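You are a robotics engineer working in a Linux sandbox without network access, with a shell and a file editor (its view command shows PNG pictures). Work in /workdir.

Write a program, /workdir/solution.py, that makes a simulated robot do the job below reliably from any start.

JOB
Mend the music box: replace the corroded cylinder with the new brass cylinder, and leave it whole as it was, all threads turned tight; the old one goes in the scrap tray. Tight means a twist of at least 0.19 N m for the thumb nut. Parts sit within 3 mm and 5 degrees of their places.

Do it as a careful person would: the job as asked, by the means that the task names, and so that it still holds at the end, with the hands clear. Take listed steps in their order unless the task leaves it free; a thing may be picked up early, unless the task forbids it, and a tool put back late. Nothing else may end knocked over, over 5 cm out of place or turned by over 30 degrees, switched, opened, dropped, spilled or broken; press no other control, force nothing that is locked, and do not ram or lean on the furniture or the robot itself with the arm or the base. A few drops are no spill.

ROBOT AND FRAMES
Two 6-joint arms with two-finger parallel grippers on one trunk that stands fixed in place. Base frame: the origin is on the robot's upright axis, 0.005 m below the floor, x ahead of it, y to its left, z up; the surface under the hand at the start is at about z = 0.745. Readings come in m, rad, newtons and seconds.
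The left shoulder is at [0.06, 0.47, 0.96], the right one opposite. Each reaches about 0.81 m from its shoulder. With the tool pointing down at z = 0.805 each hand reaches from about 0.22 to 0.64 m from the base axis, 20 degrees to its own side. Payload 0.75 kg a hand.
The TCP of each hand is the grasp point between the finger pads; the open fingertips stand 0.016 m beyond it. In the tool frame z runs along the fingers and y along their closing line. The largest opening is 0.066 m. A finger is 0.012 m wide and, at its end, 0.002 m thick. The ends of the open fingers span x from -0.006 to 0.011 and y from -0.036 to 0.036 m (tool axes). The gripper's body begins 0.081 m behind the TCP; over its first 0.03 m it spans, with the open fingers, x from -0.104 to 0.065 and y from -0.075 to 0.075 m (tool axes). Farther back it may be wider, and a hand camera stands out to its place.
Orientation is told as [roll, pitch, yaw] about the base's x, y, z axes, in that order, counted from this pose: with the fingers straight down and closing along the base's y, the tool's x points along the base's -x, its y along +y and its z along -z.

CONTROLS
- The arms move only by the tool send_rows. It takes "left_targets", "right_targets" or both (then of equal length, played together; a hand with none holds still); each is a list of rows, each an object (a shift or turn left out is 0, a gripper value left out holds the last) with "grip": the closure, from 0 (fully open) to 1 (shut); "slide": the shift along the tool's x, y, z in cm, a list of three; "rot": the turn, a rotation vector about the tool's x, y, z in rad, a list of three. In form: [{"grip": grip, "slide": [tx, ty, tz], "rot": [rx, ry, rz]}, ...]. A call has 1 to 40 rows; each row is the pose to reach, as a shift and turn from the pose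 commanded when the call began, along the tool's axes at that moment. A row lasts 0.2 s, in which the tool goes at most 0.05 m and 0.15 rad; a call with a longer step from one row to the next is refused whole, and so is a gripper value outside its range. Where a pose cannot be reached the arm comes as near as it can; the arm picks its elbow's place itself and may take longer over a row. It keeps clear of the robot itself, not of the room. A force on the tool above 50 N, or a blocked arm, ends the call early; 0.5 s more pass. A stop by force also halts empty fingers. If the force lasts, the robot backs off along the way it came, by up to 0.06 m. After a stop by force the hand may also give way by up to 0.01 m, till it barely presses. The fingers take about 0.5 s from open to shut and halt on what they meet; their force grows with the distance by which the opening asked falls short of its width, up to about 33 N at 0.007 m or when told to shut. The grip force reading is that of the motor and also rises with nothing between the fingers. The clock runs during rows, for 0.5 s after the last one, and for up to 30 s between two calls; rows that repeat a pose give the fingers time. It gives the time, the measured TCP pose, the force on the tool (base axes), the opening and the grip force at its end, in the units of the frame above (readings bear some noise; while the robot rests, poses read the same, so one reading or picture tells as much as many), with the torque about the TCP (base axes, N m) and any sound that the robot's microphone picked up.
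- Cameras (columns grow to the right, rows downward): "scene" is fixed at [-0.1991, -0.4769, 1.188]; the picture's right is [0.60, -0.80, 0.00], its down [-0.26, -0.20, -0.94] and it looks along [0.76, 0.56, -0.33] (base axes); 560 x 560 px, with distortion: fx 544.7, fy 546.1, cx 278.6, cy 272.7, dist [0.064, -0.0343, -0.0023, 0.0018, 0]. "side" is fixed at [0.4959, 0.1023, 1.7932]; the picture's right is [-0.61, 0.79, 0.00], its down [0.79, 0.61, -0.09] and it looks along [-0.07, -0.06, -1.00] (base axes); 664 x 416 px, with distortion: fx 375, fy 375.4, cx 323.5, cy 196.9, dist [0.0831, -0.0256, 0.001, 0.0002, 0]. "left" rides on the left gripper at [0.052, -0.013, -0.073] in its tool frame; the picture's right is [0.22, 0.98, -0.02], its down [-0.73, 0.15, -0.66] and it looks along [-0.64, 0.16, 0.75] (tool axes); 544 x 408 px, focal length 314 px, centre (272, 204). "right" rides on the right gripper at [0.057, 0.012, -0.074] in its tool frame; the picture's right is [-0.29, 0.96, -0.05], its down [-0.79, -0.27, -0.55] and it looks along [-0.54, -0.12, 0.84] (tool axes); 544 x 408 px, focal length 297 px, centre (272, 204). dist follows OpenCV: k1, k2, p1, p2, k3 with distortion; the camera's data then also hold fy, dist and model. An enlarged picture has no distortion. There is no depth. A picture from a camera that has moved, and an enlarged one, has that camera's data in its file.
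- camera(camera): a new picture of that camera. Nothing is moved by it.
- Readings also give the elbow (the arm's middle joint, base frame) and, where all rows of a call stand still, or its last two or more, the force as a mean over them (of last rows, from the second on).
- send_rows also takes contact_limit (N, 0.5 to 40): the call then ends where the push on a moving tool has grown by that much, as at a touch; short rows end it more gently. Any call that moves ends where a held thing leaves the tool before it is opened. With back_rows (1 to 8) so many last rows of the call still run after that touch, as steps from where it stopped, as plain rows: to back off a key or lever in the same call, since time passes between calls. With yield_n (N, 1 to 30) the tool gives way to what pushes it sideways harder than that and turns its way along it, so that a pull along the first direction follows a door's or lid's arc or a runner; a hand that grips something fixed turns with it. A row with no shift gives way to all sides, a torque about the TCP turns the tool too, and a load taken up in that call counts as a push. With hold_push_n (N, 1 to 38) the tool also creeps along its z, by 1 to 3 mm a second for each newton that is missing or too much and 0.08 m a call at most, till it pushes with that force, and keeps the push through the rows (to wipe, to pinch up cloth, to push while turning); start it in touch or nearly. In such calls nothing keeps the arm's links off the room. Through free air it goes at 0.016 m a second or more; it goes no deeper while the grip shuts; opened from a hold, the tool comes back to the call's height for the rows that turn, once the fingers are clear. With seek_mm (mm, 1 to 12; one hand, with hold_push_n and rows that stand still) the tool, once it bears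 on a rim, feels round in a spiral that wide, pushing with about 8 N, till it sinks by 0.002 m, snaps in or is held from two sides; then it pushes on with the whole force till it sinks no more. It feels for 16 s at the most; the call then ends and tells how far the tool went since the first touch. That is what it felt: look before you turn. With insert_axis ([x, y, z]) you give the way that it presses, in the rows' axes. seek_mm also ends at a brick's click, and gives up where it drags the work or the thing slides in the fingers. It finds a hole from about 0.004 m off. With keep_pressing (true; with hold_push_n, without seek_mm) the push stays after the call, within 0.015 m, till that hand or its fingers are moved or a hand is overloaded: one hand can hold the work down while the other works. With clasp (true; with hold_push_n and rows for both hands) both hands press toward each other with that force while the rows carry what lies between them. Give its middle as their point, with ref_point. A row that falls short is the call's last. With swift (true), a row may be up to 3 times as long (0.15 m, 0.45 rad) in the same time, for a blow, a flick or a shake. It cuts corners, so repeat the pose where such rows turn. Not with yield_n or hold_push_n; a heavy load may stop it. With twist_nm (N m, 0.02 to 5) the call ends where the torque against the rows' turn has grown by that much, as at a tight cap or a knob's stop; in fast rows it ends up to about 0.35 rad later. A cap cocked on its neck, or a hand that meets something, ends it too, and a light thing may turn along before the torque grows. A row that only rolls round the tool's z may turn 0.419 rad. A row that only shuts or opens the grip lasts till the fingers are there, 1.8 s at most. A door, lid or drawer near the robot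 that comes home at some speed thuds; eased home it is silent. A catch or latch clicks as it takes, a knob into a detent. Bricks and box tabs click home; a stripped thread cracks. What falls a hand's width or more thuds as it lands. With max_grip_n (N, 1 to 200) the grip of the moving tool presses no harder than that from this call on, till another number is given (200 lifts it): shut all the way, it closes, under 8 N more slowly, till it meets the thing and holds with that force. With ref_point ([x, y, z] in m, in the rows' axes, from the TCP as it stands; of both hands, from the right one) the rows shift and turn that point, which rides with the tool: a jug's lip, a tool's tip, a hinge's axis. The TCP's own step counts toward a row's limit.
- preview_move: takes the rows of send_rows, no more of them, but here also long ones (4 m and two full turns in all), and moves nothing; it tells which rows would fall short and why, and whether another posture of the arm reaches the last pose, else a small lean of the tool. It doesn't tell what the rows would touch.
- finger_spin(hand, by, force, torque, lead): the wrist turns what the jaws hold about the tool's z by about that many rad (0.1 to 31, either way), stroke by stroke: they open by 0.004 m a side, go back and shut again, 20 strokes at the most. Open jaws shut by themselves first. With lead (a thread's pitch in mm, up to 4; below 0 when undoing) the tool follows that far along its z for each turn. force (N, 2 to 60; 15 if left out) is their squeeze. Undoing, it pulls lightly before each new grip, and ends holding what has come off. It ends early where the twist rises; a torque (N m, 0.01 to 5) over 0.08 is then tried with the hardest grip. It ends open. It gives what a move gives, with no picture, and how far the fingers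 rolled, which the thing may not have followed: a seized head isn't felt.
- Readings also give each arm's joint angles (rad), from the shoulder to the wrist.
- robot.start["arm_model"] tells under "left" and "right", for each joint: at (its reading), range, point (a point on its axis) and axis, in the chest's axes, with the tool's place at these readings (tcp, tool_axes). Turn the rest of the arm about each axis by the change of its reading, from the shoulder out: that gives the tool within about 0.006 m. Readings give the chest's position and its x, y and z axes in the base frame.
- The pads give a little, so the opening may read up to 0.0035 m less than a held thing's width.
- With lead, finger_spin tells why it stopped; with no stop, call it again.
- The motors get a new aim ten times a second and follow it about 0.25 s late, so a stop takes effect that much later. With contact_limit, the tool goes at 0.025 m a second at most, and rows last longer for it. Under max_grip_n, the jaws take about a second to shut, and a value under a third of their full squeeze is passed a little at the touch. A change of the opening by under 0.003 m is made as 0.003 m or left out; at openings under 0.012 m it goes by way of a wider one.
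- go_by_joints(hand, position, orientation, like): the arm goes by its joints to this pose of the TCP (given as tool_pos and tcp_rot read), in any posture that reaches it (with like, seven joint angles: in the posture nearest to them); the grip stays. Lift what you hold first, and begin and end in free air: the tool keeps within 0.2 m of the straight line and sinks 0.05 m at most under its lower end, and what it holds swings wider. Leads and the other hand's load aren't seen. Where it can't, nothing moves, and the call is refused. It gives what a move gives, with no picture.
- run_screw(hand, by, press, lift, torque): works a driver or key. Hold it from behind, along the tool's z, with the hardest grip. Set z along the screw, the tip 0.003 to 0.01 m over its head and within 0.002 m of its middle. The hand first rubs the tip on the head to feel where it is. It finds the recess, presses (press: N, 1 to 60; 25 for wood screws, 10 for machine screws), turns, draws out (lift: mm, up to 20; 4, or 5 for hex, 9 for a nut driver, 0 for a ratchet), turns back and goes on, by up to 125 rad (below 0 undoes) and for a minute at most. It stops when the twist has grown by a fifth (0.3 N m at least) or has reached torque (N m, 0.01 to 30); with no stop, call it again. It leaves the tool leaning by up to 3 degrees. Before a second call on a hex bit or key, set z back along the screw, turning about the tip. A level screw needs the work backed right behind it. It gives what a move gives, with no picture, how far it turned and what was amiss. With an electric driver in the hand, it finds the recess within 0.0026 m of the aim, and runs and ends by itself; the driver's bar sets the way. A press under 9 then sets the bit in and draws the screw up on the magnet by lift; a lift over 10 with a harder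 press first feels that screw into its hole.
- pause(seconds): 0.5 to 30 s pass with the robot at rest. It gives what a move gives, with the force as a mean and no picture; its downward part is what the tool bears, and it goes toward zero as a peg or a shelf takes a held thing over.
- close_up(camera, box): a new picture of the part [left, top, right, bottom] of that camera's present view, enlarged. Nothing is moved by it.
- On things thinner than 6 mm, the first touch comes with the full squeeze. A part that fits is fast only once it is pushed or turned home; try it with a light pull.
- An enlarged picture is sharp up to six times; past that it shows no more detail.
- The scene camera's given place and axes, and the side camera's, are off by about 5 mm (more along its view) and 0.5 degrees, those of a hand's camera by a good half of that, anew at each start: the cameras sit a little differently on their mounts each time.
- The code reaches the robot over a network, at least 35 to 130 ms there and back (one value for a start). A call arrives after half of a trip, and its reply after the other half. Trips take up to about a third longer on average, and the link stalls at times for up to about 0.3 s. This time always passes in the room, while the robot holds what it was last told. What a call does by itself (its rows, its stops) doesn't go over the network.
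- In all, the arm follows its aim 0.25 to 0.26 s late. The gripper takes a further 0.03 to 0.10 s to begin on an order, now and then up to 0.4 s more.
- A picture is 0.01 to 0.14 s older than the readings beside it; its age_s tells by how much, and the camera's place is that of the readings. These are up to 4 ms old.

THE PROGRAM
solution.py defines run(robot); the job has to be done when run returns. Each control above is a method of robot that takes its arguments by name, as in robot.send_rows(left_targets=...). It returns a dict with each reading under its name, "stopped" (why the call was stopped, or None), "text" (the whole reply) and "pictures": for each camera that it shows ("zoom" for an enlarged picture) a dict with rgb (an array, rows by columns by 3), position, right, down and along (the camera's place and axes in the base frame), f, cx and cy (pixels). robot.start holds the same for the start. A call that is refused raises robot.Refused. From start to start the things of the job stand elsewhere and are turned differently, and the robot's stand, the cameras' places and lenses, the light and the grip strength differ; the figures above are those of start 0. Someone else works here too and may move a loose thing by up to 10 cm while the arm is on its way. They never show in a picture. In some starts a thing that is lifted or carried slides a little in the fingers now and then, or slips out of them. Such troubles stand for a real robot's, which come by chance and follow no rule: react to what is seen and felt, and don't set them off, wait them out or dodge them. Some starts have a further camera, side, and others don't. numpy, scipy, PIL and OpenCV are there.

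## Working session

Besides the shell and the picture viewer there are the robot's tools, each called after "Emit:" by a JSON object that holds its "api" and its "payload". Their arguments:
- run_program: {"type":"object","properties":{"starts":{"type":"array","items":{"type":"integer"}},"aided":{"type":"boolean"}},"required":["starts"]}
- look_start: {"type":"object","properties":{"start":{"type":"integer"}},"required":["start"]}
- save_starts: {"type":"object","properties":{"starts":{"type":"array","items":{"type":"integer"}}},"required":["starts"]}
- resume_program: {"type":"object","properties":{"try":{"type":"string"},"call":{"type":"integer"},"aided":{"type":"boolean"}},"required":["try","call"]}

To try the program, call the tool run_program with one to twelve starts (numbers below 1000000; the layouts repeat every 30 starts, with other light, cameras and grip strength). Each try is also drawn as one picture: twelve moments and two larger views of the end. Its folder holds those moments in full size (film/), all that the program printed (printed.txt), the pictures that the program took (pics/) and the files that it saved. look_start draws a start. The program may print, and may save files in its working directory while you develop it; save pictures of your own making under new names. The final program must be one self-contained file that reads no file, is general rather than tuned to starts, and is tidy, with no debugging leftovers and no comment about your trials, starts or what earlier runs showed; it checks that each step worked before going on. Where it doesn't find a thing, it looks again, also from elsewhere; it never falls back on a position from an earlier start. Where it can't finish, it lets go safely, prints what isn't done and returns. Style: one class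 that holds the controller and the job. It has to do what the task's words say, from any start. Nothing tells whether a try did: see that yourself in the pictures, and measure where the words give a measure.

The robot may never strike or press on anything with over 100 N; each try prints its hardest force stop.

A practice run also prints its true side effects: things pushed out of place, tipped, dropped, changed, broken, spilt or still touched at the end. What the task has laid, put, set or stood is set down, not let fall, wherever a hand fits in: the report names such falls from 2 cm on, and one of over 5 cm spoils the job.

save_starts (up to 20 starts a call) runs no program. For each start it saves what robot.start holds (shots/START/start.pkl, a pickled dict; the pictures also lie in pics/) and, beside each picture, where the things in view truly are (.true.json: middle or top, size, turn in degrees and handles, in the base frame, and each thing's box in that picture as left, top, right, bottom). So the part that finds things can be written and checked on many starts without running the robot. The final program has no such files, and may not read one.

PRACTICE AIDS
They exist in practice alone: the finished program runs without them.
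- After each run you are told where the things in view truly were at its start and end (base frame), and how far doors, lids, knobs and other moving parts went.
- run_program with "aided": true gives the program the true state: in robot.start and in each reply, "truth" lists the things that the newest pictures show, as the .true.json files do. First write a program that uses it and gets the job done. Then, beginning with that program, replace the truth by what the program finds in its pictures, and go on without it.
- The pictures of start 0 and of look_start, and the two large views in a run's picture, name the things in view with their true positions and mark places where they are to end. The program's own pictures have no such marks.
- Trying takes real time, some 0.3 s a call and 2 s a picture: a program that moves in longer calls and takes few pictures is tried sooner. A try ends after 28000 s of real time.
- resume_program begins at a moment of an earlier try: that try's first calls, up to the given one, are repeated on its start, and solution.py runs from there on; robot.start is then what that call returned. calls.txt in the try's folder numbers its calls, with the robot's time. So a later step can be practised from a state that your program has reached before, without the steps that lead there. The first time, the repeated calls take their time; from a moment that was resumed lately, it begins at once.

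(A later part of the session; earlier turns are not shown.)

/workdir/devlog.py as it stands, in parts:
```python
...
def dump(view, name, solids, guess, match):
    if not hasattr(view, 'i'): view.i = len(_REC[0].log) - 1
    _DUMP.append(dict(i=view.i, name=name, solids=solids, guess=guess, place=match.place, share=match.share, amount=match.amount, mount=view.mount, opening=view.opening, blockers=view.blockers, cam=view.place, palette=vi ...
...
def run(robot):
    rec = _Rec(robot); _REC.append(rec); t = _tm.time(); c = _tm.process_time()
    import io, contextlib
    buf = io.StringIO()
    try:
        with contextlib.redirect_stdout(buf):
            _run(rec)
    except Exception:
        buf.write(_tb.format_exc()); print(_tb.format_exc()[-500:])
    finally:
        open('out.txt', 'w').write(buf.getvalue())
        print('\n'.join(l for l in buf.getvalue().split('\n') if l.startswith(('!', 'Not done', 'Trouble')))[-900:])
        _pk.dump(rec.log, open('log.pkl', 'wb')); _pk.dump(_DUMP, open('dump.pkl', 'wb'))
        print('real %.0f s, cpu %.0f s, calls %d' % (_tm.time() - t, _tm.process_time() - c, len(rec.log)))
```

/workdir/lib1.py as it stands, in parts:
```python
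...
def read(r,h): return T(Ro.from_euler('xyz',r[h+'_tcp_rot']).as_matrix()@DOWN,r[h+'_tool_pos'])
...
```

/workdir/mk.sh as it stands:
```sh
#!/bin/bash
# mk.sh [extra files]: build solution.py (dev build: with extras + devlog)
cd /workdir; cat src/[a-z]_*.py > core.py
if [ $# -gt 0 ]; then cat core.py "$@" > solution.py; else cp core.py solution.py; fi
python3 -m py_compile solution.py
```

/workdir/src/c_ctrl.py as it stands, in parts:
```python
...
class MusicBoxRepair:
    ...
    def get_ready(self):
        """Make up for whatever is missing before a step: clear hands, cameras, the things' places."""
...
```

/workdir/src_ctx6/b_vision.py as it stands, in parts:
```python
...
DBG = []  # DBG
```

```bash
cd /workdir && sed -n 831,1100p src/c_ctrl.py; cat mock.py
```

```text
            aside = slack / 5 * np.sqrt(max(0, peck - 1)) * np.array([np.cos(2.4 * peck), np.sin(2.4 * peck)])
            self.travel(arm, goal(clear, aside), 0.004)
            watch()
            self.settle(arm, goal(clear, aside), 0.5 * MM)
            self.lower(arm, goal(home - 0.6 * slack, aside))
            self.relax(arm)
            watch()
            error = gap(np.eye(4), inv(self.seat_pose(part)) @ self.where(part) @ inv(turning))
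            print('!  peck' if peck else '   peck', part.name, peck, F(error))  # DBG
            if error[2] < home + slack and norm(error[:2]) < slack:
                break
        else:
            raise Trouble(f"the {part.name} doesn't go into its seat")
        self.reassign(part, seated=True)
        part.pose = shift(Z * home)
        self.let_go(arm)
        self.travel(arm, shift(0.03 * Z) @ self.tool_pose(arm), 0.006)

    def lay_aside(self, part):
        """Take a part up, unless a hand has it, and lay it on the table as nearly upright as can be."""
        if not self.bearer(part):
            self.map_table(self.survey())
            self.pick(part, *self.righting_grasp(part))
        self.lay_down(self.bearer(part))

    def fetch(self, part, targets):
        """Get a part into a hand that reaches one of the targets, and tell which.

        A part that lies wrong for this, or that is still held from a failed try, is only laid aside.
        """
        hands, spin = ([], None) if self.bearer(part) else self.plan(part, targets)
        if not hands:
            return self.lay_aside(part)
        self.pick(part, *hands[0])
        if spin is not None:
            self.hand_over(self.bearer(part), *hands[1], spin)
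        return self.bearer(part)

    # ------------------------------------------------------------ turning the nuts

    def plan_strokes(self, nut):
        """Which arm turns a nut, at what lean, and how far its hand can swing to either side."""
        home = self.seat_pose(nut)
        arm = self.nearest_arm(home)
        plans = [SimpleNamespace(arm=arm, nut=nut, home=home, lean=lean) for lean in np.arange(0.2, 0.71, 0.05)]
        for plan in plans:
            plan.swing = max([0] + [spin for spin in np.arange(0.1, 2.0, 0.05)
                                    if stretch(arm, self.on_nut(plan, spin)) < LONG_STRETCH])
        plan = max(plans, key=lambda plan: plan.swing - 0.6 * plan.lean)
        print('strokes', nut.name, arm.name, 'lean %.2f swing %.2f' % (plan.lean, plan.swing))  # DBG
        if plan.swing < 0.3:
            raise Trouble(f"the {nut.name} is out of reach")
        return plan

    def on_nut(self, plan, spin, height=0.0):
        place = apply(self.seat_pose(plan.nut), Z * (plan.nut.pose[2, 3] + 12 * self.scale * MM + height))
        return pinch(place, heading(place - plan.arm.shoulder) + spin, plan.lean)

    def swing_to(self, plan, spin, offset, pace):
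        """Swing the leaning hand round the nut's axis, off its place by offset(spin)."""
        spins = np.linspace(plan.spin, spin, max(2, int(np.ceil(abs(spin - plan.spin) / pace))) + 1)
        self.follow(plan.arm, [shift(offset(each)) @ self.on_nut(plan, each) for each in spins[1:]])
        plan.spin = spin

    def see_nut(self, plan):
        """Measure how high the nut stands on its stud."""
        view = self.look(plan.arm)
        self.see_box(view)
        if not self.see(view, plan.nut, [0.3 * MM, 0.3 * MM, 4 * MM] + [0.001] * 3):
            raise Trouble(f"the {plan.nut.name} isn't on its stud")
        plan.nut.pose = shift(Z * plan.nut.pose[2, 3])
        return plan.nut.pose[2, 3]

    def reach_round(self, plan, spin):
        self.fly(plan.arm, self.on_nut(plan, spin, 0.035), 0.044)
        self.see_nut(plan)
        self.travel(plan.arm, self.on_nut(plan, spin, 3 * MM), 0.006)
        plan.spin = spin

    def regrip(self, plan, spin):
        """Swing the open hand back and take the nut anew.  Tells how high it stands."""
        self.swing_to(plan, spin, lambda _: 2 * MM * Z, 0.12)
        height = self.see_nut(plan)
        self.settle(plan.arm, self.on_nut(plan, spin), 0.9 * MM)
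        self.close_on(plan.arm, plan.nut, NUT_HOLDS[0][2] * self.scale * MM)
        plan.start, plan.level = spin, self.height(plan.arm) - self.on_nut(plan, spin)[2, 3]
        return height

    def twist(self, plan, by, press):
        """Turn the held nut, bearing down on it.  Tells the torque against that.

        Strokes drag the box a little, so each is bent slightly towards where the box first stood.
        """
        strayed = (plan.home - self.seat_pose(plan.nut))[:3, 3] * [1, 1, 0]
        bend = strayed / max(2, norm(strayed) / (2 * MM)) / (2 * plan.swing)
        self.swing_to(plan, plan.spin + by, lambda spin: Z * (plan.level - press) + bend * abs(spin - plan.start), 0.08)
        torque = -np.sign(by) * self.reading(plan.arm, "wrist_torque")[2]
        print('      twist %.2f %.2f' % (plan.spin, torque), 'fz %.0f w %.1f' % (self.reading(plan.arm, 'contact_force')[2], self.opening(plan.arm) / MM), F(gap(self.tool_pose(plan.arm), self.on_nut(plan, plan.spin))))  # DBG
        return torque

    def unscrew(self, nut):
        """Turn a nut anticlockwise until it climbs no more."""
        plan, heights = self.plan_strokes(nut), []
        self.reach_round(plan, -plan.swing)
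        idle = int(np.ceil(1.3 * np.pi / plan.swing))
        while len(heights) <= idle or heights[-1] - heights[-1 - idle] > 0.5 * MM or heights[-1] < 2.5 * MM:
            if len(heights) * plan.swing > 12 * np.pi:
                raise Trouble(f"the {nut.name} doesn't come off")
            heights.append(self.regrip(plan, -plan.swing))
            if len(heights) == 1:
                while plan.spin < plan.swing - 0.1 and (self.twist(plan, 0.08, 6 * MM) > 0.12
                                                        or plan.spin < 0.2 - plan.swing):
                    pass
            self.twist(plan, plan.swing - plan.spin, MM)
            self.let_go(plan.arm)
        print('   heights', (np.array(heights) / MM).round(1))  # DBG

    def tighten(self, plan, drag):
        """Turn a nut that bears in small steps, from further grips if the pads slip.  Tells the torque reached."""
        reached = 0
        for start in (0.3, 0.15, 0):
            self.regrip(plan, start)
            before = 0
            while plan.spin > start - 0.29 and reached < TIGHT:
                torque = self.twist(plan, -0.05, 5 * MM) - drag
                reached, before = max(reached, (before + torque) / 2), torque
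            self.let_go(plan.arm)
            print('!  tight', plan.nut.name[:5], 'drag %.2f reached %.2f height %.1f' % (drag, reached, plan.nut.pose[2, 3] / MM))  # DBG
            if not SNUG / 2 < reached < TIGHT:
                break
        return reached

    def screw_down(self, nut):
        """Run a nut down its stud until it bears, then turn it tight."""
        plan, torques = self.plan_strokes(nut), [0]
        self.reach_round(plan, plan.swing)
        for _ in range(int(9 * np.pi / plan.swing)):
            self.regrip(plan, plan.swing)
            bears = False
            while plan.spin > 0.1 - plan.swing and not bears:
                torques.append(self.twist(plan, -min(0.2, plan.spin + plan.swing), 1.5 * MM))
                drag = np.clip(np.median(torques), 0, 0.08)
                bears = torques[-1] > drag + SNUG
            self.let_go(plan.arm)
            reached = self.tighten(plan, drag) if bears else 0
            if reached > SNUG:
                nut.tight = reached > ENOUGH
                return

    # ------------------------------------------------------------ the steps, and how to tell that they are done

    def take_off(self, part):
        if part in self.nuts and part.seated:
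            self.unscrew(part)
        self.lay_aside(part)

    def is_off(self, part):
        place = self.where(part)
        return not self.bearer(part) and place[2, 3] < self.table + 0.007 and place[2, 2] > 0.98

    def scrap(self, part):
        arm = self.fetch(part, self.in_tray())
        if arm:
            self.locate(self.tray, arm)
            places = self.turnings(arm, part, *self.in_tray())
            self.set_down(arm, self.easiest(arm, part, self.present_grasp(arm), places)[1])

    def is_scrapped(self, part):
        self.locate(self.tray)
        ends = apply(inv(self.tray.pose) @ self.where(part), np.outer(SIDES, 0.06 * X))
        return not self.bearer(part) and (abs(ends) < [0.1, 0.05, 0.032]).all()

    def put_in(self, part):
        arm = self.fetch(part, [self.seat_pose(part)])
        if arm:
            self.fit(arm)

    def is_in(self, part):
        print('   is_in', part.name, part.seated, F(gap(np.eye(4), part.pose)))  # DBG
        return part.seated and self.misfit(part) < 3 * MM

    def fasten(self, nut):
        if not nut.seated:
            self.put_in(nut)
        if nut.seated:
            self.screw_down(nut)

    def is_fast(self, nut):
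        return nut.tight and self.is_in(nut)

    # ------------------------------------------------------------ the job

    def get_clear(self, arm):
        """After trouble: note a lost load, draw the hand back and park it anew, so that its aim is known again."""
        if arm.load and self.opening(arm) < arm.held_width - 5 * MM:
            self.forget(arm.load)
        if not arm.load:
            self.grip(arm, max(self.opening(arm), arm.held_width) + 0.016)
        if self.height(arm) < self.table + 0.25:
            back = Z if arm.load else -arm.command[:3, 2]
            self.send(arm, [reachable(arm, shift(0.06 * back) @ arm.command, FULL_STRETCH - 0.01)], rows_each=10)
        arm.parked = False
        self.park(arm)

    def get_ready(self):
        """Make up for whatever is missing before a step: clear hands, cameras, the things' places."""
        for arm in sorted(self.arms, key=lambda arm: arm.load is not None):
            if self.troubled:
                self.get_clear(arm)
        self.troubled = False
        for arm in self.arms:
            if not arm.calibrated:
                self.park(arm)
                self.calibrate_camera(arm)
        if not self.box_found:
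            self.find_box()
        for thing in self.things:
            if thing.pose is None:
                self.locate(thing)

    def achieve(self, act, is_done, part):
        """Work at a step until a fresh look shows that it is done.  Tells whether it is."""
        for _ in range(9):
            try:
                self.get_ready()
                self.locate(part)
                if is_done(part):
                    return True
                print('STEP', act.__name__, part.name, '@', len(self.robot.log))  # DBG
                act(part)
            except (Trouble, self.robot.Refused) as trouble:
                print(f"Trouble: {trouble}")
                print('!  @', len(self.robot.log), act.__name__, part.name)  # DBG
                self.troubled = True
        return False

    def withdraw(self):
        """Lay down what a hand still holds, and park both arms."""
        for arm in 3 * self.arms:
            try:
                if self.troubled:
                    self.get_clear(arm)
                if arm.load:
                    self.lay_down(arm)
                self.park(arm)
            except (Trouble, self.robot.Refused):
                self.troubled = True

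    def repair(self):
        steps = [(self.take_off, self.is_off, part) for part in (*self.nuts, self.bridge)]
        steps += [(self.scrap, self.is_scrapped, self.old)]
        steps += [(self.put_in, self.is_in, part) for part in (self.new, self.bridge)]
        steps += [(self.fasten, self.is_fast, nut) for nut in self.nuts]
        while steps and self.achieve(*steps[0]):
            del steps[0]
        self.withdraw()
        for act, _, part in steps:
            print(f"Not done: {act.__name__.replace('_', ' ')} the {part.name}")


def run(robot):
    MusicBoxRepair(robot).repair()
"""planning-only dry run: perfect vision, dead-band joints; checks limits and hand clearance"""
import sys,pickle,io,contextlib,traceback,time
import solution as S
from solution import *
from reach import things
class Bot:
    Refused=KeyError
    def __init__(s,start): s.start=start;s.r=dict(start);s.log=[];s.warn=set()
    def bind(s,j): s.j=j;s.cmd={a.name:a.command for a in j.arms};s.q={a.name:j.angles(a) for a in j.arms}
    def aim(s,a,c):
        q=inverse(a,c);w,f=s.j.leads(a,q);s.cmd[a.name]=c
        where=[x.name for x in traceback.extract_stack() if x.filename.endswith('solution.py') and x.name not in('repair','attempt','send','follow','travel')]
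        if (q<a.limits[:,0]+.09).any() or (q>a.limits[:,1]-.09).any() or q[4]<.1 or norm(gap(forward(a,q)[0],c))>.002: s.warn.add(f'LIMIT {a.name} {where} {np.flatnonzero((q<a.limits[:,0]+.09)|(q>a.limits[:,1]-.09))}')
        q=s.q[a.name]=np.clip(s.q[a.name],q-w-f,q-w+f);P=forward(a,q)[0]
        if P[2,3]<s.j.table+.2 and s.j.room(apply(P,HAND),a.load).min()<.002: s.warn.add(f'HIT {a.name} {where}')
        s.r=dict(s.r,stopped=None,text='',**{a.name+'_tool_pos':P[:3,3],a.name+'_tcp_rot':Rotation.from_matrix(P[:3,:3]@POINTING_DOWN).as_euler('xyz'),a.name+'_joint angles':np.insert(q,2,0)})
    def send_rows(s,**k):
        (n,rows),=k.items();a=getattr(s.j,n[:-8]);c=s.cmd[a.name];s.log.append(0)
        for w in rows[2::3]+rows[-1:]: s.aim(a,c@pose(turn(w['rot']),np.array(w['slide'])/100))
        if 'grip' in w: s.r[a.name+'_gripper_width']=.066*(1-w['grip'])
        return s.r
    def go_by_joints(s,hand,position,orientation,like):
        s.aim(getattr(s.j,hand),pose(Rotation.from_euler('xyz',orientation).as_matrix()@POINTING_DOWN,position));return s.r
class J(MusicBoxRepair):
    def look(s,arm): return SimpleNamespace(arm=arm,place=s.to_camera(arm))
    def see(s,*a,**k): return True
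    def see_box(s,*a,**k): return True
    def settle(s,arm,goal,*a): s.travel(arm,goal)
    def lower(s,arm,goal): s.travel(arm,shift(Z*(.012 if goal[2,3]<s.table+.04 else .002))@goal);return True
    def close_on(s,arm,part,width): s.grip(arm,width);arm.held_width=width
    def unscrew(s,nut):
        p=s.plan_strokes(nut);s.reach_round(p,-p.swing);s.regrip(p,-p.swing);s.twist(p,2*p.swing,0);s.let_go(p.arm);nut.pose=shift(Z*.005)
    def screw_down(s,nut): s.unscrew(nut);nut.tight=True;nut.pose=np.eye(4)
    def map_table(s,v): pass
    def locate(s,t,arm=None):
        if t.pose is None:
            s.look_round(np.r_[t.lost_at[:2,3],s.table+.03],0.28);s.look_round(t.lost_at[:3,3],0.18)
            P=s.put;up=P[2,:3]
            if t in s.nuts:
                a=np.arccos(up[2]);a=0 if a<.45 else .94 if a<1.25 else np.pi/2 if a<2.1 else np.pi;new=np.r_[up[:2]/norm(up[:2])*np.sin(a),np.cos(a)]
            else:
                a=np.degrees(np.arctan2(up[1],up[2]));a=np.radians(0 if -70<a<85 else -97 if -136<a<0 else 162);new=np.array([0,np.sin(a),np.cos(a)])
            R=P[:3,:3]@Rotation.align_vectors([up],[new])[0].as_matrix();t.pose=pose(R,[*P[:2,3],s.table-lowest(s.solids(t),R[2])])
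    def set_down(s,arm,place): s.put=place;super().set_down(arm,place)
def setup(n):
    bot=Bot(pickle.load(open(f'shots/{n}/start.pkl','rb')));j=J(bot);bot.bind(j);T={t['name']:t for t in things(n)};b=T['music box'];z=b['foot_top_z'][0]
    tp=lambda t:pose(turn(Z*np.radians(t['yaw'])),[*t['centre'][:2],z])
    j.estimate[24:]=[*b['centre'][:2],z,np.radians(b['yaw']),b['size'][0]/.24]
    j.box_found=j.left.calibrated=j.right.calibrated=True;j.holder=j.new.pose=tp(T['cylinder holder'])@shift(Z*.034*j.scale);j.tray.pose=tp(T['scrap tray'])
    P=np.c_[TABLE_GRID,np.full(len(TABLE_GRID),z)];room=j.room(P);on=P[room<.001]
    j.pale=np.zeros(len(P),bool)
    if 'music box leaflet' in T: u=apply(inv(tp(T['music box leaflet'])),P);j.pale=(abs(u[:,0])<.22)&(u[:,1]>-.1)
    j.bare=(room>.008)&(P[:,0]>on[:,0].min()-.02)&(P[:,1]>on[:,1].min()-.04)&(room<.2)&~j.pale
    return j,bot
if __name__=='__main__':
  for n in map(int,sys.argv[2:]):
    j,bot=setup(n);buf=io.StringIO();t=time.time();err=''
    try:
        with contextlib.redirect_stdout(buf): j.repair()
    except Exception: err=traceback.format_exc()[-400:]
    print(n,'%.0fs'%(time.time()-t),*bot.warn,err,*['| '+l.split('[',1)[-1].replace('right','R').replace('left','L').replace('thumb nut','').replace('spin ','s').replace('lean ','l').translate({39:None,34:None,91:None,93:None}) for l in buf.getvalue().split('\n') if l.startswith(tuple(sys.argv[1].split(',')))])
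```

```bash
cd /workdir && export OMP_NUM_THREADS=1 OPENBLAS_NUM_THREADS=1 && python3 - <<'E'
s=open('src/c_ctrl.py').read()
s=s.replace("except (Trouble, self.robot.Refused)","except (Trouble, ValueError, self.robot.Refused)")
s=s.replace("""                print('!  @', len(self.robot.log), act.__name__, part.name)  # DBG
""","""                print('!  @', len(self.robot.log), act.__name__, part.name)  # DBG
                import traceback; print(traceback.format_exc())  # DBG
""")
open('src/c_ctrl.py','w').write(s)
E
./mk.sh devlog.py && echo ok
```

```text
ok
```

Emit:
{"api": "run_program", "payload": {"starts": [94,101,97,120,106,103,95,102,104,105,107,108], "aided": true}}

```text
start 94: the program ran to its end; ended at 2568 s after 1678 calls; force stops 0; side effects: none; picture: runs/018_start94/film.png
truly, at the start (base frame, m): music box middle [0.575, -0.173, 0.784], turned -113.0 degrees; brass cylinder middle [0.478, -0.388, 0.774], turned -76.0 degrees; bearing bridge middle [0.591, -0.18, 0.819], turned -113.0 degrees; thumb nut middle [0.626, -0.119, 0.823], turned -113.0 degrees; thumb nut middle [0.572, -0.247, 0.824], turned -120.0 degrees; corroded cylinder middle [0.575, -0.173, 0.806], turned -113.0 degrees; scrap top [0.514, 0.174, 0.744], turned -126.0 degrees; scrap tray middle [0.514, 0.174, 0.754], turned -126.0 degrees; cylinder holder middle [0.478, -0.388, 0.759], turned -76.0 degrees
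truly, at the end (base frame, m): music box middle [0.57, -0.174, 0.784], turned -112.0 degrees; brass cylinder middle [0.57, -0.174, 0.806], turned -112.0 degrees; bearing bridge middle [0.587, -0.181, 0.819], turned -112.0 degrees; thumb nut middle [0.621, -0.12, 0.823], turned 94.0 degrees; thumb nut middle [0.569, -0.248, 0.823], turned -9.0 degrees; corroded cylinder middle [0.516, 0.173, 0.759], turned -126.0 degrees; scrap top [0.514, 0.174, 0.744], turned -126.0 degrees; cylinder holder middle [0.476, -0.388, 0.759], turned -76.0 degrees; lantern crank middle [0.516, -0.788, 0.758], turned to -0.0 degrees (shut 0.0, open 360.0)
truly, parts that move: lantern crank turns from 0 (shut) to 360 (open) degrees: -0 at the start, -0 to -0 on the way, -0 at the end
!  peck left thumb nut 1 [-0.7 0.8 4.3|-0.1 0.5 -0.4]
!  tight left  drag 0.08 reached 0.26 height 0.2
!  tight left  drag 0.08 reached 0.26 height 0.1
!  tight left  drag 0.08 reached 0.36 height 0.0
!  tight right drag 0.04 reached 0.37 height -0.2
real 2823 s, cpu 186 s, calls 1679

start 101: the program ran to its end; ended at 2371 s after 1462 calls; force stops 0; side effects: none; picture: runs/018_start101/film.png
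truly, at the start (base frame, m): music box middle [0.427, -0.01, 0.794], turned -65.0 degrees; brass cylinder middle [0.327, -0.273, 0.782], turned -110.0 degrees; bearing bridge middle [0.444, -0.002, 0.832], turned -65.0 degrees; thumb nut middle [0.421, 0.069, 0.836], turned -65.0 degrees; thumb nut middle [0.484, -0.065, 0.836], turned 92.0 degrees; corroded cylinder middle [0.427, -0.01, 0.817], turned -65.0 degrees; scrap top [0.389, 0.269, 0.751], turned -85.0 degrees; cylinder holder middle [0.327, -0.273, 0.767], turned -110.0 degrees; scrap tray middle [0.389, 0.269, 0.762], turned -85.0 degrees; music box leaflet middle [0.676, 0.007, 0.879], turned -96.0 degrees
truly, at the end (base frame, m): music box middle [0.424, -0.013, 0.794], turned -66.0 degrees; brass cylinder middle [0.424, -0.012, 0.817], turned -66.0 degrees; bearing bridge middle [0.443, -0.005, 0.831], turned -66.0 degrees; thumb nut middle [0.42, 0.067, 0.836], turned -114.0 degrees; thumb nut middle [0.48, -0.069, 0.836], turned -26.0 degrees; corroded cylinder middle [0.402, 0.267, 0.766], turned -85.0 degrees; scrap top [0.389, 0.269, 0.751], turned -85.0 degrees; lantern crank middle [0.476, -0.613, 0.773], turned to -0.0 degrees (shut 0.0, open 360.0); cylinder holder middle [0.327, -0.273, 0.767], turned -110.0 degrees; scrap tray middle [0.389, 0.269, 0.762], turned -85.0 degrees
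truly, parts that move: lantern crank turns from 0 (shut) to 360 (open) degrees: -0 at the start, -0 to -0 on the way, -0 at the end; lantern switch turns from 0 (shut) to 24 (open) degrees: -0 at the start, -0 to -0 on the way, -0 at the end
!  tight left  drag 0.06 reached 0.35 height -0.4
!  tight right drag 0.06 reached 0.35 height -0.3
real 2655 s, cpu 176 s, calls 1463

start 97: the program ran to its end; ended at 2721 s after 1708 calls; force stops 0; side effects: none; picture: runs/018_start97/film.png
truly, at the start (base frame, m): music box middle [0.406, 0.007, 0.784], turned -104.0 degrees; brass cylinder middle [0.478, -0.223, 0.774], turned -74.0 degrees; bearing bridge middle [0.423, 0.003, 0.818], turned -104.0 degrees; thumb nut middle [0.446, 0.066, 0.822], turned -104.0 degrees; thumb nut middle [0.415, -0.064, 0.822], turned 167.0 degrees; corroded cylinder middle [0.406, 0.007, 0.805], turned -104.0 degrees; scrap top [0.462, 0.29, 0.746], turned -67.0 degrees; scrap tray middle [0.462, 0.29, 0.757], turned -67.0 degrees; cylinder holder middle [0.478, -0.223, 0.76], turned -74.0 degrees; music box leaflet middle [0.725, 0.267, 0.874], turned -85.0 degrees
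truly, at the end (base frame, m): music box middle [0.401, 0.007, 0.784], turned -107.0 degrees; brass cylinder middle [0.401, 0.007, 0.805], turned -107.0 degrees; bearing bridge middle [0.418, 0.002, 0.818], turned -107.0 degrees; thumb nut middle [0.445, 0.064, 0.822], turned -161.0 degrees; thumb nut middle [0.406, -0.065, 0.822], turned -117.0 degrees; corroded cylinder middle [0.461, 0.287, 0.76], turned -68.0 degrees; scrap top [0.462, 0.29, 0.746], turned -67.0 degrees; scrap tray middle [0.462, 0.29, 0.757], turned -67.0 degrees
truly, parts that move: lantern crank turns from 0 (shut) to 360 (open) degrees: -0 at the start, -0 to -0 on the way, -0 at the end
!  peck bridge 1 [-0.7 -0.5 0.6|-0.8 -0.3 -0.9]
!  tight left  drag 0.05 reached 0.21 height 0.3
!  tight left  drag 0.05 reached 0.28 height 0.1
!  tight left  drag 0.05 reached 0.36 height 0.0
!  tight right drag 0.04 reached 0.32 height -0.3
!  tight right drag 0.04 reached 0.38 height -0.2
real 3042 s, cpu 178 s, calls 1709

start 120: the program ran to its end; ended at 2411 s after 1533 calls; force stops 0; side effects: none; picture: runs/018_start120/film.png
truly, at the start (base frame, m): music box middle [0.441, -0.006, 0.789], turned -76.0 degrees; brass cylinder middle [0.449, -0.261, 0.778], turned -99.0 degrees; bearing bridge middle [0.458, -0.002, 0.824], turned -76.0 degrees; thumb nut middle [0.45, 0.068, 0.828], turned 178.0 degrees; thumb nut middle [0.483, -0.067, 0.828], turned -76.0 degrees; corroded cylinder middle [0.441, -0.006, 0.81], turned -76.0 degrees; scrap top [0.529, 0.292, 0.749], turned -132.0 degrees; scrap tray middle [0.529, 0.292, 0.759], turned -132.0 degrees; cylinder holder middle [0.449, -0.261, 0.764], turned -99.0 degrees
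truly, at the end (base frame, m): music box middle [0.437, -0.006, 0.789], turned -76.0 degrees; brass cylinder middle [0.437, -0.005, 0.81], turned -76.0 degrees; bearing bridge middle [0.455, -0.001, 0.824], turned -76.0 degrees; thumb nut middle [0.446, 0.068, 0.828], turned -3.0 degrees; thumb nut middle [0.48, -0.066, 0.828], turned 77.0 degrees; corroded cylinder middle [0.532, 0.287, 0.764], turned 47.0 degrees; scrap top [0.529, 0.292, 0.749], turned -132.0 degrees; cylinder holder middle [0.448, -0.261, 0.764], turned -99.0 degrees; scrap tray middle [0.529, 0.292, 0.759], turned -132.0 degrees; lantern crank middle [0.614, -0.679, 0.77], turned to -0.0 degrees (shut 0.0, open 360.0)
truly, parts that move: lantern crank turns from 0 (shut) to 360 (open) degrees: -0 at the start, -0 to -0 on the way, -0 at the end
!  tight left  drag 0.04 reached 0.20 height -0.4
!  tight left  drag 0.04 reached 0.33 height -0.6
!  tight right drag 0.06 reached 0.23 height 0.3
!  tight right drag 0.06 reached 0.23 height 0.1
!  tight right drag 0.06 reached 0.33 height -0.3
real 2763 s, cpu 173 s, calls 1534

start 106: the program ran to its end; ended at 2326 s after 1436 calls; force stops 0; side effects: none; picture: runs/018_start106/film.png
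truly, at the start (base frame, m): music box middle [0.435, -0.007, 0.779], turned -79.0 degrees; brass cylinder middle [0.462, -0.266, 0.768], turned -76.0 degrees; bearing bridge middle [0.454, -0.003, 0.817], turned -79.0 degrees; thumb nut middle [0.449, 0.072, 0.821], turned -79.0 degrees; thumb nut middle [0.476, -0.074, 0.821], turned -79.0 degrees; corroded cylinder middle [0.435, -0.007, 0.802], turned -79.0 degrees; scrap top [0.453, 0.267, 0.736], turned -87.0 degrees; scrap tray middle [0.453, 0.267, 0.745], turned -87.0 degrees; cylinder holder middle [0.462, -0.266, 0.752], turned -76.0 degrees
truly, at the end (base frame, m): music box middle [0.431, -0.009, 0.779], turned -82.0 degrees; brass cylinder middle [0.431, -0.009, 0.802], turned -82.0 degrees; bearing bridge middle [0.45, -0.007, 0.817], turned -82.0 degrees; thumb nut middle [0.448, 0.068, 0.821], turned 114.0 degrees; thumb nut middle [0.469, -0.079, 0.821], turned -143.0 degrees; corroded cylinder middle [0.451, 0.263, 0.751], turned -88.0 degrees; scrap top [0.455, 0.266, 0.736], turned -87.0 degrees; scrap tray middle [0.455, 0.266, 0.745], turned -87.0 degrees; cylinder holder middle [0.458, -0.266, 0.753], turned -76.0 degrees; lantern crank middle [0.637, -0.633, 0.75], turned to -0.0 degrees (shut 0.0, open 360.0)
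truly, parts that move: lantern crank turns from 0 (shut) to 360 (open) degrees: -0 at the start, -0 to -0 on the way, -0 at the end; lantern switch turns from 0 (shut) to 24 (open) degrees: -0 at the start, -0 to -0 on the way, -0 at the end
!  tight left  drag 0.03 reached 0.23 height -0.3
!  tight left  drag 0.03 reached 0.38 height -0.5
!  tight right drag 0.03 reached 0.38 height 0.4
real 2682 s, cpu 178 s, calls 1437

start 103: the program ran to its end; ended at 2430 s after 1598 calls; force stops 0; side effects: none; picture: runs/018_start103/film.png
truly, at the start (base frame, m): music box middle [0.5, 0.067, 0.778], turned -90.0 degrees; brass cylinder middle [0.346, -0.158, 0.766], turned -94.0 degrees; bearing bridge middle [0.52, 0.067, 0.815], turned -90.0 degrees; thumb nut middle [0.528, 0.141, 0.821], turned 17.0 degrees; thumb nut middle [0.529, -0.007, 0.819], turned 20.0 degrees; corroded cylinder middle [0.5, 0.067, 0.801], turned -90.0 degrees; scrap top [0.347, 0.34, 0.735], turned -106.0 degrees; cylinder holder middle [0.346, -0.158, 0.751], turned -94.0 degrees; scrap tray middle [0.347, 0.34, 0.745], turned -106.0 degrees; music box leaflet middle [0.694, 0.071, 0.863], turned -94.0 degrees
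truly, at the end (base frame, m): music box middle [0.495, 0.059, 0.778], turned -92.0 degrees; brass cylinder middle [0.495, 0.059, 0.801], turned -92.0 degrees; bearing bridge middle [0.514, 0.058, 0.815], turned -92.0 degrees; thumb nut middle [0.526, 0.132, 0.819], turned -105.0 degrees; thumb nut middle [0.52, -0.016, 0.819], turned -157.0 degrees; corroded cylinder middle [0.347, 0.336, 0.75], turned -107.0 degrees; scrap top [0.348, 0.339, 0.735], turned -106.0 degrees; lantern crank middle [0.423, -0.603, 0.753], turned to -0.0 degrees (shut 0.0, open 360.0); scrap tray middle [0.348, 0.339, 0.745], turned -106.0 degrees
truly, parts that move: lantern crank turns from 0 (shut) to 360 (open) degrees: -0 at the start, -0 to -0 on the way, -0 at the end; lantern switch turns from 0 (shut) to 24 (open) degrees: -0 at the start, -0 to -0 on the way, -0 at the end
!  tight left  drag 0.03 reached 0.34 height 0.1
!  peck right thumb nut 1 [-0.5 0.3 5.4|0.3 0.2 0.2]
!  tight right drag 0.08 reached 0.06 height 0.3
!  tight right drag 0.08 reached 0.20 height 0.1
!  tight right drag 0.08 reached 0.38 height 0.1
real 2749 s, cpu 173 s, calls 1599

start 95: the program ran to its end; ended at 2269 s after 1377 calls; force stops 0; side effects: none; picture: runs/018_start95/film.png
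truly, at the start (base frame, m): music box middle [0.408, -0.18, 0.779], turned -150.0 degrees; brass cylinder middle [0.396, -0.471, 0.768], turned -108.0 degrees; bearing bridge middle [0.418, -0.196, 0.815], turned -150.0 degrees; thumb nut middle [0.484, -0.167, 0.821], turned 62.0 degrees; thumb nut middle [0.36, -0.24, 0.821], turned 67.0 degrees; corroded cylinder middle [0.408, -0.18, 0.801], turned -150.0 degrees; scrap top [0.53, 0.084, 0.738], turned -89.0 degrees; cylinder holder middle [0.396, -0.471, 0.754], turned -108.0 degrees; scrap tray middle [0.53, 0.084, 0.748], turned -89.0 degrees
truly, at the end (base frame, m): music box middle [0.404, -0.187, 0.779], turned -152.0 degrees; brass cylinder middle [0.404, -0.187, 0.801], turned -152.0 degrees; bearing bridge middle [0.412, -0.203, 0.815], turned -152.0 degrees; thumb nut middle [0.48, -0.177, 0.819], turned 78.0 degrees; thumb nut middle [0.354, -0.245, 0.819], turned -80.0 degrees; corroded cylinder middle [0.528, 0.083, 0.753], turned -89.0 degrees; scrap top [0.53, 0.084, 0.738], turned -89.0 degrees; cylinder holder middle [0.397, -0.471, 0.754], turned -108.0 degrees
truly, parts that move: lantern crank turns from 0 (shut) to 360 (open) degrees: -0 at the start, -0 to -0 on the way, -0 at the end; lantern switch turns from 0 (shut) to 24 (open) degrees: -0 at the start, -0 to -0 on the way, -0 at the end
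!  tight left  drag 0.04 reached 0.35 height -0.3
!  tight right drag 0.03 reached 0.34 height 0.2
real 2529 s, cpu 168 s, calls 1378

start 102: the program did not end by itself; ended at 149 s after 80 calls; force stops 0; side effects: none; picture: runs/018_start102/film.png
truly, at the start (base frame, m): music box middle [0.506, 0.147, 0.773], turned -14.0 degrees; brass cylinder middle [0.547, -0.14, 0.763], turned -81.0 degrees; bearing bridge middle [0.51, 0.163, 0.807], turned -14.0 degrees; thumb nut middle [0.448, 0.187, 0.811], turned -177.0 degrees; thumb nut middle [0.577, 0.155, 0.811], turned -14.0 degrees; corroded cylinder middle [0.506, 0.147, 0.794], turned -14.0 degrees; scrap top [0.473, 0.388, 0.736], turned -97.0 degrees; scrap tray middle [0.473, 0.388, 0.746], turned -97.0 degrees; cylinder holder middle [0.547, -0.14, 0.75], turned -81.0 degrees; music box leaflet middle [0.762, 0.367, 0.864], turned -76.0 degrees
truly, at the end (base frame, m): music box middle [0.506, 0.147, 0.773], turned -14.0 degrees; brass cylinder middle [0.547, -0.14, 0.763], turned -81.0 degrees; bearing bridge middle [0.51, 0.163, 0.807], turned -14.0 degrees; thumb nut middle [0.448, 0.187, 0.811], turned -177.0 degrees; thumb nut middle [0.577, 0.155, 0.811], turned -14.0 degrees; corroded cylinder middle [0.506, 0.147, 0.794], turned -14.0 degrees; scrap top [0.473, 0.388, 0.736], turned -97.0 degrees; scrap tray middle [0.473, 0.388, 0.746], turned -97.0 degrees

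start 104: the program ran to its end; ended at 3002 s after 1866 calls; force stops 0; side effects: none; picture: runs/018_start104/film.png
truly, at the start (base frame, m): music box middle [0.48, -0.104, 0.778], turned -84.0 degrees; brass cylinder middle [0.418, -0.345, 0.766], turned -89.0 degrees; bearing bridge middle [0.499, -0.102, 0.814], turned -84.0 degrees; thumb nut middle [0.5, -0.029, 0.819], turned -113.0 degrees; thumb nut middle [0.515, -0.172, 0.818], turned -84.0 degrees; corroded cylinder middle [0.48, -0.104, 0.8], turned -84.0 degrees; scrap top [0.578, 0.182, 0.736], turned -99.0 degrees; cylinder holder middle [0.418, -0.345, 0.752], turned -89.0 degrees
truly, at the end (base frame, m): music box middle [0.469, -0.108, 0.778], turned -82.0 degrees; brass cylinder middle [0.469, -0.108, 0.8], turned -82.0 degrees; bearing bridge middle [0.487, -0.105, 0.814], turned -82.0 degrees; thumb nut middle [0.486, -0.033, 0.818], turned 150.0 degrees; thumb nut middle [0.506, -0.176, 0.818], turned 9.0 degrees; corroded cylinder middle [0.575, 0.179, 0.751], turned -99.0 degrees; scrap top [0.579, 0.181, 0.736], turned -99.0 degrees; cylinder holder middle [0.417, -0.345, 0.752], turned -89.0 degrees
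truly, parts that move: lantern crank turns from 0 (shut) to 360 (open) degrees: -0 at the start, -0 to -0 on the way, -0 at the end; lantern switch turns from 0 (shut) to 24 (open) degrees: -0 at the start, -0 to -0 on the way, -0 at the end
): the held thing left the tool; the commanded pose is now the measured one
!  @ 674 take_off bridge
!  search bridge @ 680
!  make out bridg 5.91 [627.0 -396.0 737.2|-0.3 1.2 -142.4]
Trouble: the bridge isn't where it was
!  @ 822 put_in bridge
!  search bridge @ 831
!  make out bridg 5.93 [708.8 -366.4 735.0|0.1 1.1 -142.0]
!  peck left thumb nut 1 [-0.1 1.0 14.8|-0.5 -0.2 0.1]
!  peck left thumb nut 2 [-0.2 0.1 16.0|0.1 -0.2 0.2]
!  peck left thumb nut 3 [0.3 2.2 13.5|-1.3 -0.7 -0.2]
!  peck left thumb nut 4 [-3.2 0.3 14.7|-0.7 -0.5 0.6]
!  peck left thumb nut 5 [1.5 -0.1 6.9|0.5 0.4 -0.3]
!  tight left  drag 0.08 reached 0.23 height 0.4
!  tight left  drag 0.08 reached 0.34 height 0.1
!  peck right thumb nut 1 [0.6 0.7 6.4|0.6 -0.2 0.2]
!  tight right drag 0.04 reached 0.16 height -0.6
!  tight right drag 0.04 reached 0.22 height -0.5
!  tight right drag 0.04 reached 0.38 height -0.4
real 3428 s, cpu 278 s, calls 1867

start 105: the program ran to its end; ended at 2684 s after 1627 calls; force stops 0; side effects: none; picture: runs/018_start105/film.png
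truly, at the start (base frame, m): music box middle [0.351, -0.124, 0.794], turned -91.0 degrees; brass cylinder middle [0.341, -0.396, 0.782], turned -104.0 degrees; bearing bridge middle [0.37, -0.124, 0.831], turned -91.0 degrees; thumb nut middle [0.38, -0.051, 0.837], turned -49.0 degrees; thumb nut middle [0.377, -0.199, 0.837], turned 137.0 degrees; corroded cylinder middle [0.351, -0.124, 0.817], turned -91.0 degrees; scrap top [0.375, 0.172, 0.751], turned -86.0 degrees; scrap tray middle [0.375, 0.172, 0.76], turned -86.0 degrees; cylinder holder middle [0.341, -0.396, 0.767], turned -104.0 degrees; music box leaflet middle [0.696, 0.061, 0.88], turned -72.0 degrees
truly, at the end (base frame, m): music box middle [0.349, -0.123, 0.794], turned -91.0 degrees; brass cylinder middle [0.349, -0.124, 0.817], turned -91.0 degrees; bearing bridge middle [0.369, -0.123, 0.831], turned -91.0 degrees; thumb nut middle [0.379, -0.05, 0.835], turned -7.0 degrees; thumb nut middle [0.376, -0.198, 0.835], turned -68.0 degrees; corroded cylinder middle [0.362, 0.167, 0.766], turned -84.0 degrees; scrap top [0.375, 0.172, 0.751], turned -86.0 degrees; cylinder holder middle [0.339, -0.395, 0.767], turned -104.0 degrees
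truly, parts that move: lantern crank turns from 0 (shut) to 360 (open) degrees: -0 at the start, -0 to -0 on the way, -0 at the end; lantern switch turns from 0 (shut) to 24 (open) degrees: -0 at the start, -0 to -0 on the way, -0 at the end
Trouble: the music box isn't where it was
!  @ 1105 fasten left thumb nut
!  tight left  drag 0.08 reached 0.33 height -0.7
!  tight left  drag 0.08 reached 0.33 height -1.0
!  tight left  drag 0.08 reached 0.33 height -1.0
!  peck right thumb nut 1 [-1.5 1.3 13.9|0.6 0.7 0.1]
!  peck right thumb nut 2 [-1.8 2.0 14.1|0.8 0.7 0.3]
!  peck right thumb nut 3 [0.4 1.8 5.6|0.8 0.6 0.0]
!  tight right drag 0.03 reached 0.00 height 3.5
!  tight right drag 0.03 reached 0.20 height -0.1
!  tight right drag 0.03 reached 0.33 height -0.4
real 3019 s, cpu 218 s, calls 1628

start 107: the program ran to its end; ended at 2340 s after 1454 calls; force stops 0; side effects: none; picture: runs/018_start107/film.png
truly, at the start (base frame, m): music box middle [0.465, -0.079, 0.789], turned -78.0 degrees; brass cylinder middle [0.458, -0.349, 0.778], turned -77.0 degrees; bearing bridge middle [0.484, -0.075, 0.828], turned -78.0 degrees; thumb nut middle [0.477, 0.001, 0.832], turned -78.0 degrees; thumb nut middle [0.508, -0.148, 0.832], turned 0.0 degrees; corroded cylinder middle [0.465, -0.079, 0.813], turned -78.0 degrees; scrap top [0.462, 0.218, 0.745], turned -109.0 degrees; cylinder holder middle [0.458, -0.349, 0.762], turned -77.0 degrees; scrap tray middle [0.462, 0.218, 0.755], turned -109.0 degrees
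truly, at the end (base frame, m): music box middle [0.464, -0.076, 0.789], turned -81.0 degrees; brass cylinder middle [0.465, -0.075, 0.813], turned -81.0 degrees; bearing bridge middle [0.485, -0.072, 0.828], turned -81.0 degrees; thumb nut middle [0.482, 0.003, 0.832], turned 37.0 degrees; thumb nut middle [0.504, -0.147, 0.832], turned 157.0 degrees; corroded cylinder middle [0.465, 0.224, 0.761], turned -108.0 degrees; scrap top [0.462, 0.218, 0.745], turned -109.0 degrees; cylinder holder middle [0.457, -0.349, 0.762], turned -77.0 degrees; lantern crank middle [0.597, -0.675, 0.765], turned to -0.0 degrees (shut 0.0, open 360.0); scrap tray middle [0.462, 0.218, 0.755], turned -109.0 degrees
truly, parts that move: lantern crank turns from 0 (shut) to 360 (open) degrees: -0 at the start, -0 to -0 on the way, -0 at the end; lantern switch turns from 0 (shut) to 24 (open) degrees: -0 at the start, -0 to -0 on the way, -0 at the end
!  tight left  drag 0.08 reached 0.31 height 0.1
!  tight left  drag 0.08 reached 0.36 height -0.3
!  tight right drag 0.04 reached 0.22 height -0.5
!  tight right drag 0.04 reached 0.22 height -0.7
!  tight right drag 0.04 reached 0.30 height -0.6
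real 2686 s, cpu 181 s, calls 1455

start 108: the program ran to its end; ended at 2525 s after 1517 calls; force stops 0; side effects: none; picture: runs/018_start108/film.png
truly, at the start (base frame, m): music box middle [0.419, 0.152, 0.793], turned -75.0 degrees; brass cylinder middle [0.4, -0.132, 0.782], turned -86.0 degrees; bearing bridge middle [0.436, 0.157, 0.828], turned -75.0 degrees; thumb nut middle [0.426, 0.227, 0.832], turned -75.0 degrees; thumb nut middle [0.463, 0.092, 0.832], turned -75.0 degrees; corroded cylinder middle [0.419, 0.152, 0.815], turned -75.0 degrees; scrap top [0.333, 0.407, 0.752], turned -100.0 degrees; cylinder holder middle [0.4, -0.132, 0.768], turned -86.0 degrees; scrap tray middle [0.333, 0.407, 0.762], turned -100.0 degrees; music box leaflet middle [0.699, 0.255, 0.881], turned -86.0 degrees
truly, at the end (base frame, m): music box middle [0.411, 0.153, 0.793], turned -75.0 degrees; brass cylinder middle [0.411, 0.153, 0.815], turned -75.0 degrees; bearing bridge middle [0.429, 0.157, 0.828], turned -75.0 degrees; thumb nut middle [0.419, 0.228, 0.832], turned -103.0 degrees; thumb nut middle [0.455, 0.092, 0.832], turned 110.0 degrees; corroded cylinder middle [0.335, 0.401, 0.767], turned -101.0 degrees; scrap top [0.334, 0.406, 0.752], turned -100.0 degrees; scrap tray middle [0.334, 0.406, 0.762], turned -100.0 degrees; lantern crank middle [0.61, -0.537, 0.766], turned to -0.0 degrees (shut 0.0, open 360.0)
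truly, parts that move: lantern crank turns from 0 (shut) to 360 (open) degrees: -0 at the start, -0 to -0 on the way, -0 at the end; lantern switch turns from 0 (shut) to 24 (open) degrees: -0 at the start, -0 to -0 on the way, -0 at the end
Trouble: stopped in row 6 (left hand): the held thing left the tool; the commanded pose is now the measured one
!  @ 617 scrap corroded cylinder
!  search corroded cylinder @ 622
!  make out corro 5.73 [419.4 146.7 827.0|20.3 -15.9 -83.1]
!  tight left  drag 0.06 reached 0.41 height -0.4
!  peck right thumb nut 1 [-0.4 0.5 5.0|0.1 -0.2 0.4]
!  tight right drag 0.05 reached 0.27 height -0.2
!  tight right drag 0.05 reached 0.27 height -0.4
!  tight right drag 0.05 reached 0.33 height -0.5
real 2791 s, cpu 198 s, calls 1518
```

```bash
cd /workdir && ls -la runs/018_start102 runs/018_start102/pics | head -40; cat runs/018_start102/printed.txt | tail -20; tail -8 runs/018_start102/calls.txt | cut -c1-300
```

```text
runs/018_start102:
total 1280
drwxr-xr-x  4 agent agent    4096 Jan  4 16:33 .
drwxr-xr-x 88 agent agent    4096 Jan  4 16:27 ..
-rw-r--r--  1 agent agent    1564 Jan  1  1970 calls.txt
drwxr-xr-x  2 agent agent    4096 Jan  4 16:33 film
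-rw-r--r--  1 agent agent 1190984 Jan  1  1970 film.png
drwxr-xr-x  2 agent agent    4096 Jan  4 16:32 pics
-rw-r--r--  1 agent agent       0 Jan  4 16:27 printed.txt
-rw-r--r--  1 agent agent   94219 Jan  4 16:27 solution.py

runs/018_start102/pics:
total 8184
drwxr-xr-x 2 agent agent   4096 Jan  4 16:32 .
drwxr-xr-x 4 agent agent   4096 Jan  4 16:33 ..
-rw-r--r-- 1 agent agent    196 Jan  1  1970 000_left.json
-rw-r--r-- 1 agent agent 281136 Jan  1  1970 000_left.png
-rw-r--r-- 1 agent agent    198 Jan  1  1970 000_right.json
-rw-r--r-- 1 agent agent 271843 Jan  1  1970 000_right.png
-rw-r--r-- 1 agent agent    277 Jan  1  1970 000_scene.json
-rw-r--r-- 1 agent agent 505971 Jan  1  1970 000_scene.png
-rw-r--r-- 1 agent agent    277 Jan  1  1970 000_side.json
-rw-r--r-- 1 agent agent 384573 Jan  1  1970 000_side.png
-rw-r--r-- 1 agent agent    196 Jan  1  1970 007_left.json
-rw-r--r-- 1 agent agent 262653 Jan  1  1970 007_left.png
-rw-r--r-- 1 agent agent    198 Jan  1  1970 009_left.json
-rw-r--r-- 1 agent agent 272623 Jan  1  1970 009_left.png
-rw-r--r-- 1 agent agent    198 Jan  1  1970 011_left.json
-rw-r--r-- 1 agent agent 279207 Jan  1  1970 011_left.png
-rw-r--r-- 1 agent agent    199 Jan  1  1970 018_right.json
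-rw-r--r-- 1 agent agent 263953 Jan  1  1970 018_right.png
-rw-r--r-- 1 agent agent    199 Jan  1  1970 020_right.json
-rw-r--r-- 1 agent agent 263793 Jan  1  1970 020_right.png
-rw-r--r-- 1 agent agent    199 Jan  1  1970 022_right.json
-rw-r--r-- 1 agent agent 268362 Jan  1  1970 022_right.png
-rw-r--r-- 1 agent agent    197 Jan  1  1970 027_left.json
-rw-r--r-- 1 agent agent 282346 Jan  1  1970 027_left.png
-rw-r--r-- 1 agent agent    198 Jan  1  1970 030_left.json
-rw-r--r-- 1 agent agent 293167 Jan  1  1970 030_left.png
-rw-r--r-- 1 agent agent    195 Jan  1  1970 034_left.json
73 142.2 s send_rows
74 142.3 s camera
75 144.1 s send_rows
76 145.2 s send_rows
77 145.3 s camera
78 147.9 s send_rows
79 149.0 s send_rows
80 149.1 s camera
```

```bash
cd /workdir && cat e11.py; free -m; cat /sys/fs/cgroup/memory.max /sys/fs/cgroup/memory.events /sys/fs/cgroup/memory.peak 2>/dev/null; dmesg 2>/dev/null | tail -5; python3 -c "import cv2; print(cv2.__version__)"; grep -n "search\|sightings" runs/018_start101/out.txt | head; grep -n camera runs/018_start102/calls.txt | cut -d: -f1 | tr '\n' ' '
```

```text
def run(robot):
    j=MusicBoxRepair(robot)
    for _ in range(3):
        try: j.get_ready();break
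        except Trouble as t: print('Trouble',t);j.troubled=True
    j.map_table(j.survey());T={}
    for n,kw,r,t in robot.log: T.update({t['name']:t for t in r.get('truth') or []})
    b=T['music box'];D=pose(turn(Z*np.radians(b['yaw'])),[*b['centre'][:2],b['foot_top_z'][0]])@inv(j.box_pose())
    for th in(j.new,j.tray):
        t=T[th.name];P=D@th.pose
        print('!',th.name[:5],((P[:3,3]-t['centre'])*1e3).round(),round(wrap(np.degrees(heading(P[:3,0]))-t['yaw'],180)),round(t['size'][1]/t['size'][0]*210),th.model[0][4]*2)
               total        used        free      shared  buff/cache   available
Mem:            3984         339        3649          13         232        3645
Swap:              0           0           0
4.12.0
15:   sightings 7.68[415.  11. 764.] 7.68[415.  11. 764.] 7.68[415.  11. 764.] 7.67[415.  11. 764.]
34:   search brass cylinder @ 60
41:   sightings 2.70[ 325. -278.  785.] 2.68[ 325. -278.  785.] 2.65[ 324. -278.  785.] 2.63[ 324. -278.  785.]
44:   search scrap tray @ 83
51:   sightings 2.23[405. 272. 726.] 2.14[401. 272. 739.] 2.11[391. 266. 751.] 2.10[396. 268. 756.]
6 8 10 15 17 19 23 26 29 33 36 39 42 45 49 55 58 61 64 67 70 74 77 80 
```

```bash
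cd /workdir && python3 - <<'E'
s=open('devlog.py').read()
s=s.replace("""    import io, contextlib
    buf = io.StringIO()
""","""    import io, contextlib, faulthandler, resource
    faulthandler.enable(open('fault.txt', 'w'))
    class Tee(io.StringIO):
        f = open('out.txt', 'w')
        def write(s, x): s.f.write(x); s.f.flush(); return super().write(x)
    buf = Tee()
""")
s=s.replace("        open('out.txt', 'w').write(buf.getvalue())\n","")
s=s.replace("""print('real %.0f s, cpu %.0f s, calls %d' % (_tm.time() - t, _tm.process_time() - c, len(rec.log)))""","""print('real %.0f s, cpu %.0f s, rss %d MB' % (_tm.time() - t, _tm.process_time() - c, resource.getrusage(0).ru_maxrss / 1024))""")
open('devlog.py','w').write(s)
E
cat > e13.py <<'E'

def run(robot):
    import resource,os
    print('!',[(n[7:],resource.getrlimit(getattr(resource,n))[0]) for n in ('RLIMIT_AS','RLIMIT_CPU','RLIMIT_DATA','RLIMIT_STACK','RLIMIT_FSIZE')],cv2.getNumThreads())
    j=MusicBoxRepair(robot)
    old=j.sightings
    def s(views,cells,thing=None):
        _pk.dump(robot.log,open('log.pkl','wb'));_pk.dump(_DUMP,open('dump.pkl','wb'))
        t=_tm.process_time();w=_tm.time()
        r=old(views,cells,thing)
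        print('! sight cpu %.0f real %.0f rss %d'%(_tm.process_time()-t,_tm.time()-w,resource.getrusage(0).ru_maxrss/1024))
        return r
    j.sightings=s
    j.get_ready()
E
./mk.sh e13.py devlog.py
```

```text
(no output)
```

Emit:
{"api": "run_program", "payload": {"starts": [102], "aided": true}}

```text
start 102: the program ran to its end; ended at 229 s after 108 calls; force stops 0; side effects: none; picture: runs/019_start102/film.png
truly, at the start (base frame, m): music box middle [0.506, 0.147, 0.773], turned -14.0 degrees; brass cylinder middle [0.547, -0.14, 0.763], turned -81.0 degrees; bearing bridge middle [0.51, 0.163, 0.807], turned -14.0 degrees; thumb nut middle [0.448, 0.187, 0.811], turned -177.0 degrees; thumb nut middle [0.577, 0.155, 0.811], turned -14.0 degrees; corroded cylinder middle [0.506, 0.147, 0.794], turned -14.0 degrees; scrap top [0.473, 0.388, 0.736], turned -97.0 degrees; scrap tray middle [0.473, 0.388, 0.746], turned -97.0 degrees; cylinder holder middle [0.547, -0.14, 0.75], turned -81.0 degrees; music box leaflet middle [0.762, 0.367, 0.864], turned -76.0 degrees
truly, at the end (base frame, m): music box middle [0.506, 0.147, 0.773], turned -14.0 degrees; brass cylinder middle [0.547, -0.14, 0.763], turned -81.0 degrees; bearing bridge middle [0.51, 0.163, 0.807], turned -14.0 degrees; thumb nut middle [0.448, 0.187, 0.811], turned -177.0 degrees; thumb nut middle [0.577, 0.155, 0.811], turned -14.0 degrees; corroded cylinder middle [0.506, 0.147, 0.794], turned -14.0 degrees; scrap top [0.473, 0.388, 0.736], turned -97.0 degrees; scrap tray middle [0.473, 0.388, 0.746], turned -97.0 degrees; music box leaflet middle [0.762, 0.367, 0.864], turned -76.0 degrees
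! [('AS', -1), ('CPU', -1), ('DATA', -1), ('STACK', 8388608), ('FSIZE', -1)] 2
! sight cpu 23 real 23 rss 268
! sight cpu 34 real 33 rss 726
! sight cpu 15 real 15 rss 726
real 209 s, cpu 90 s, rss 726 MB
```

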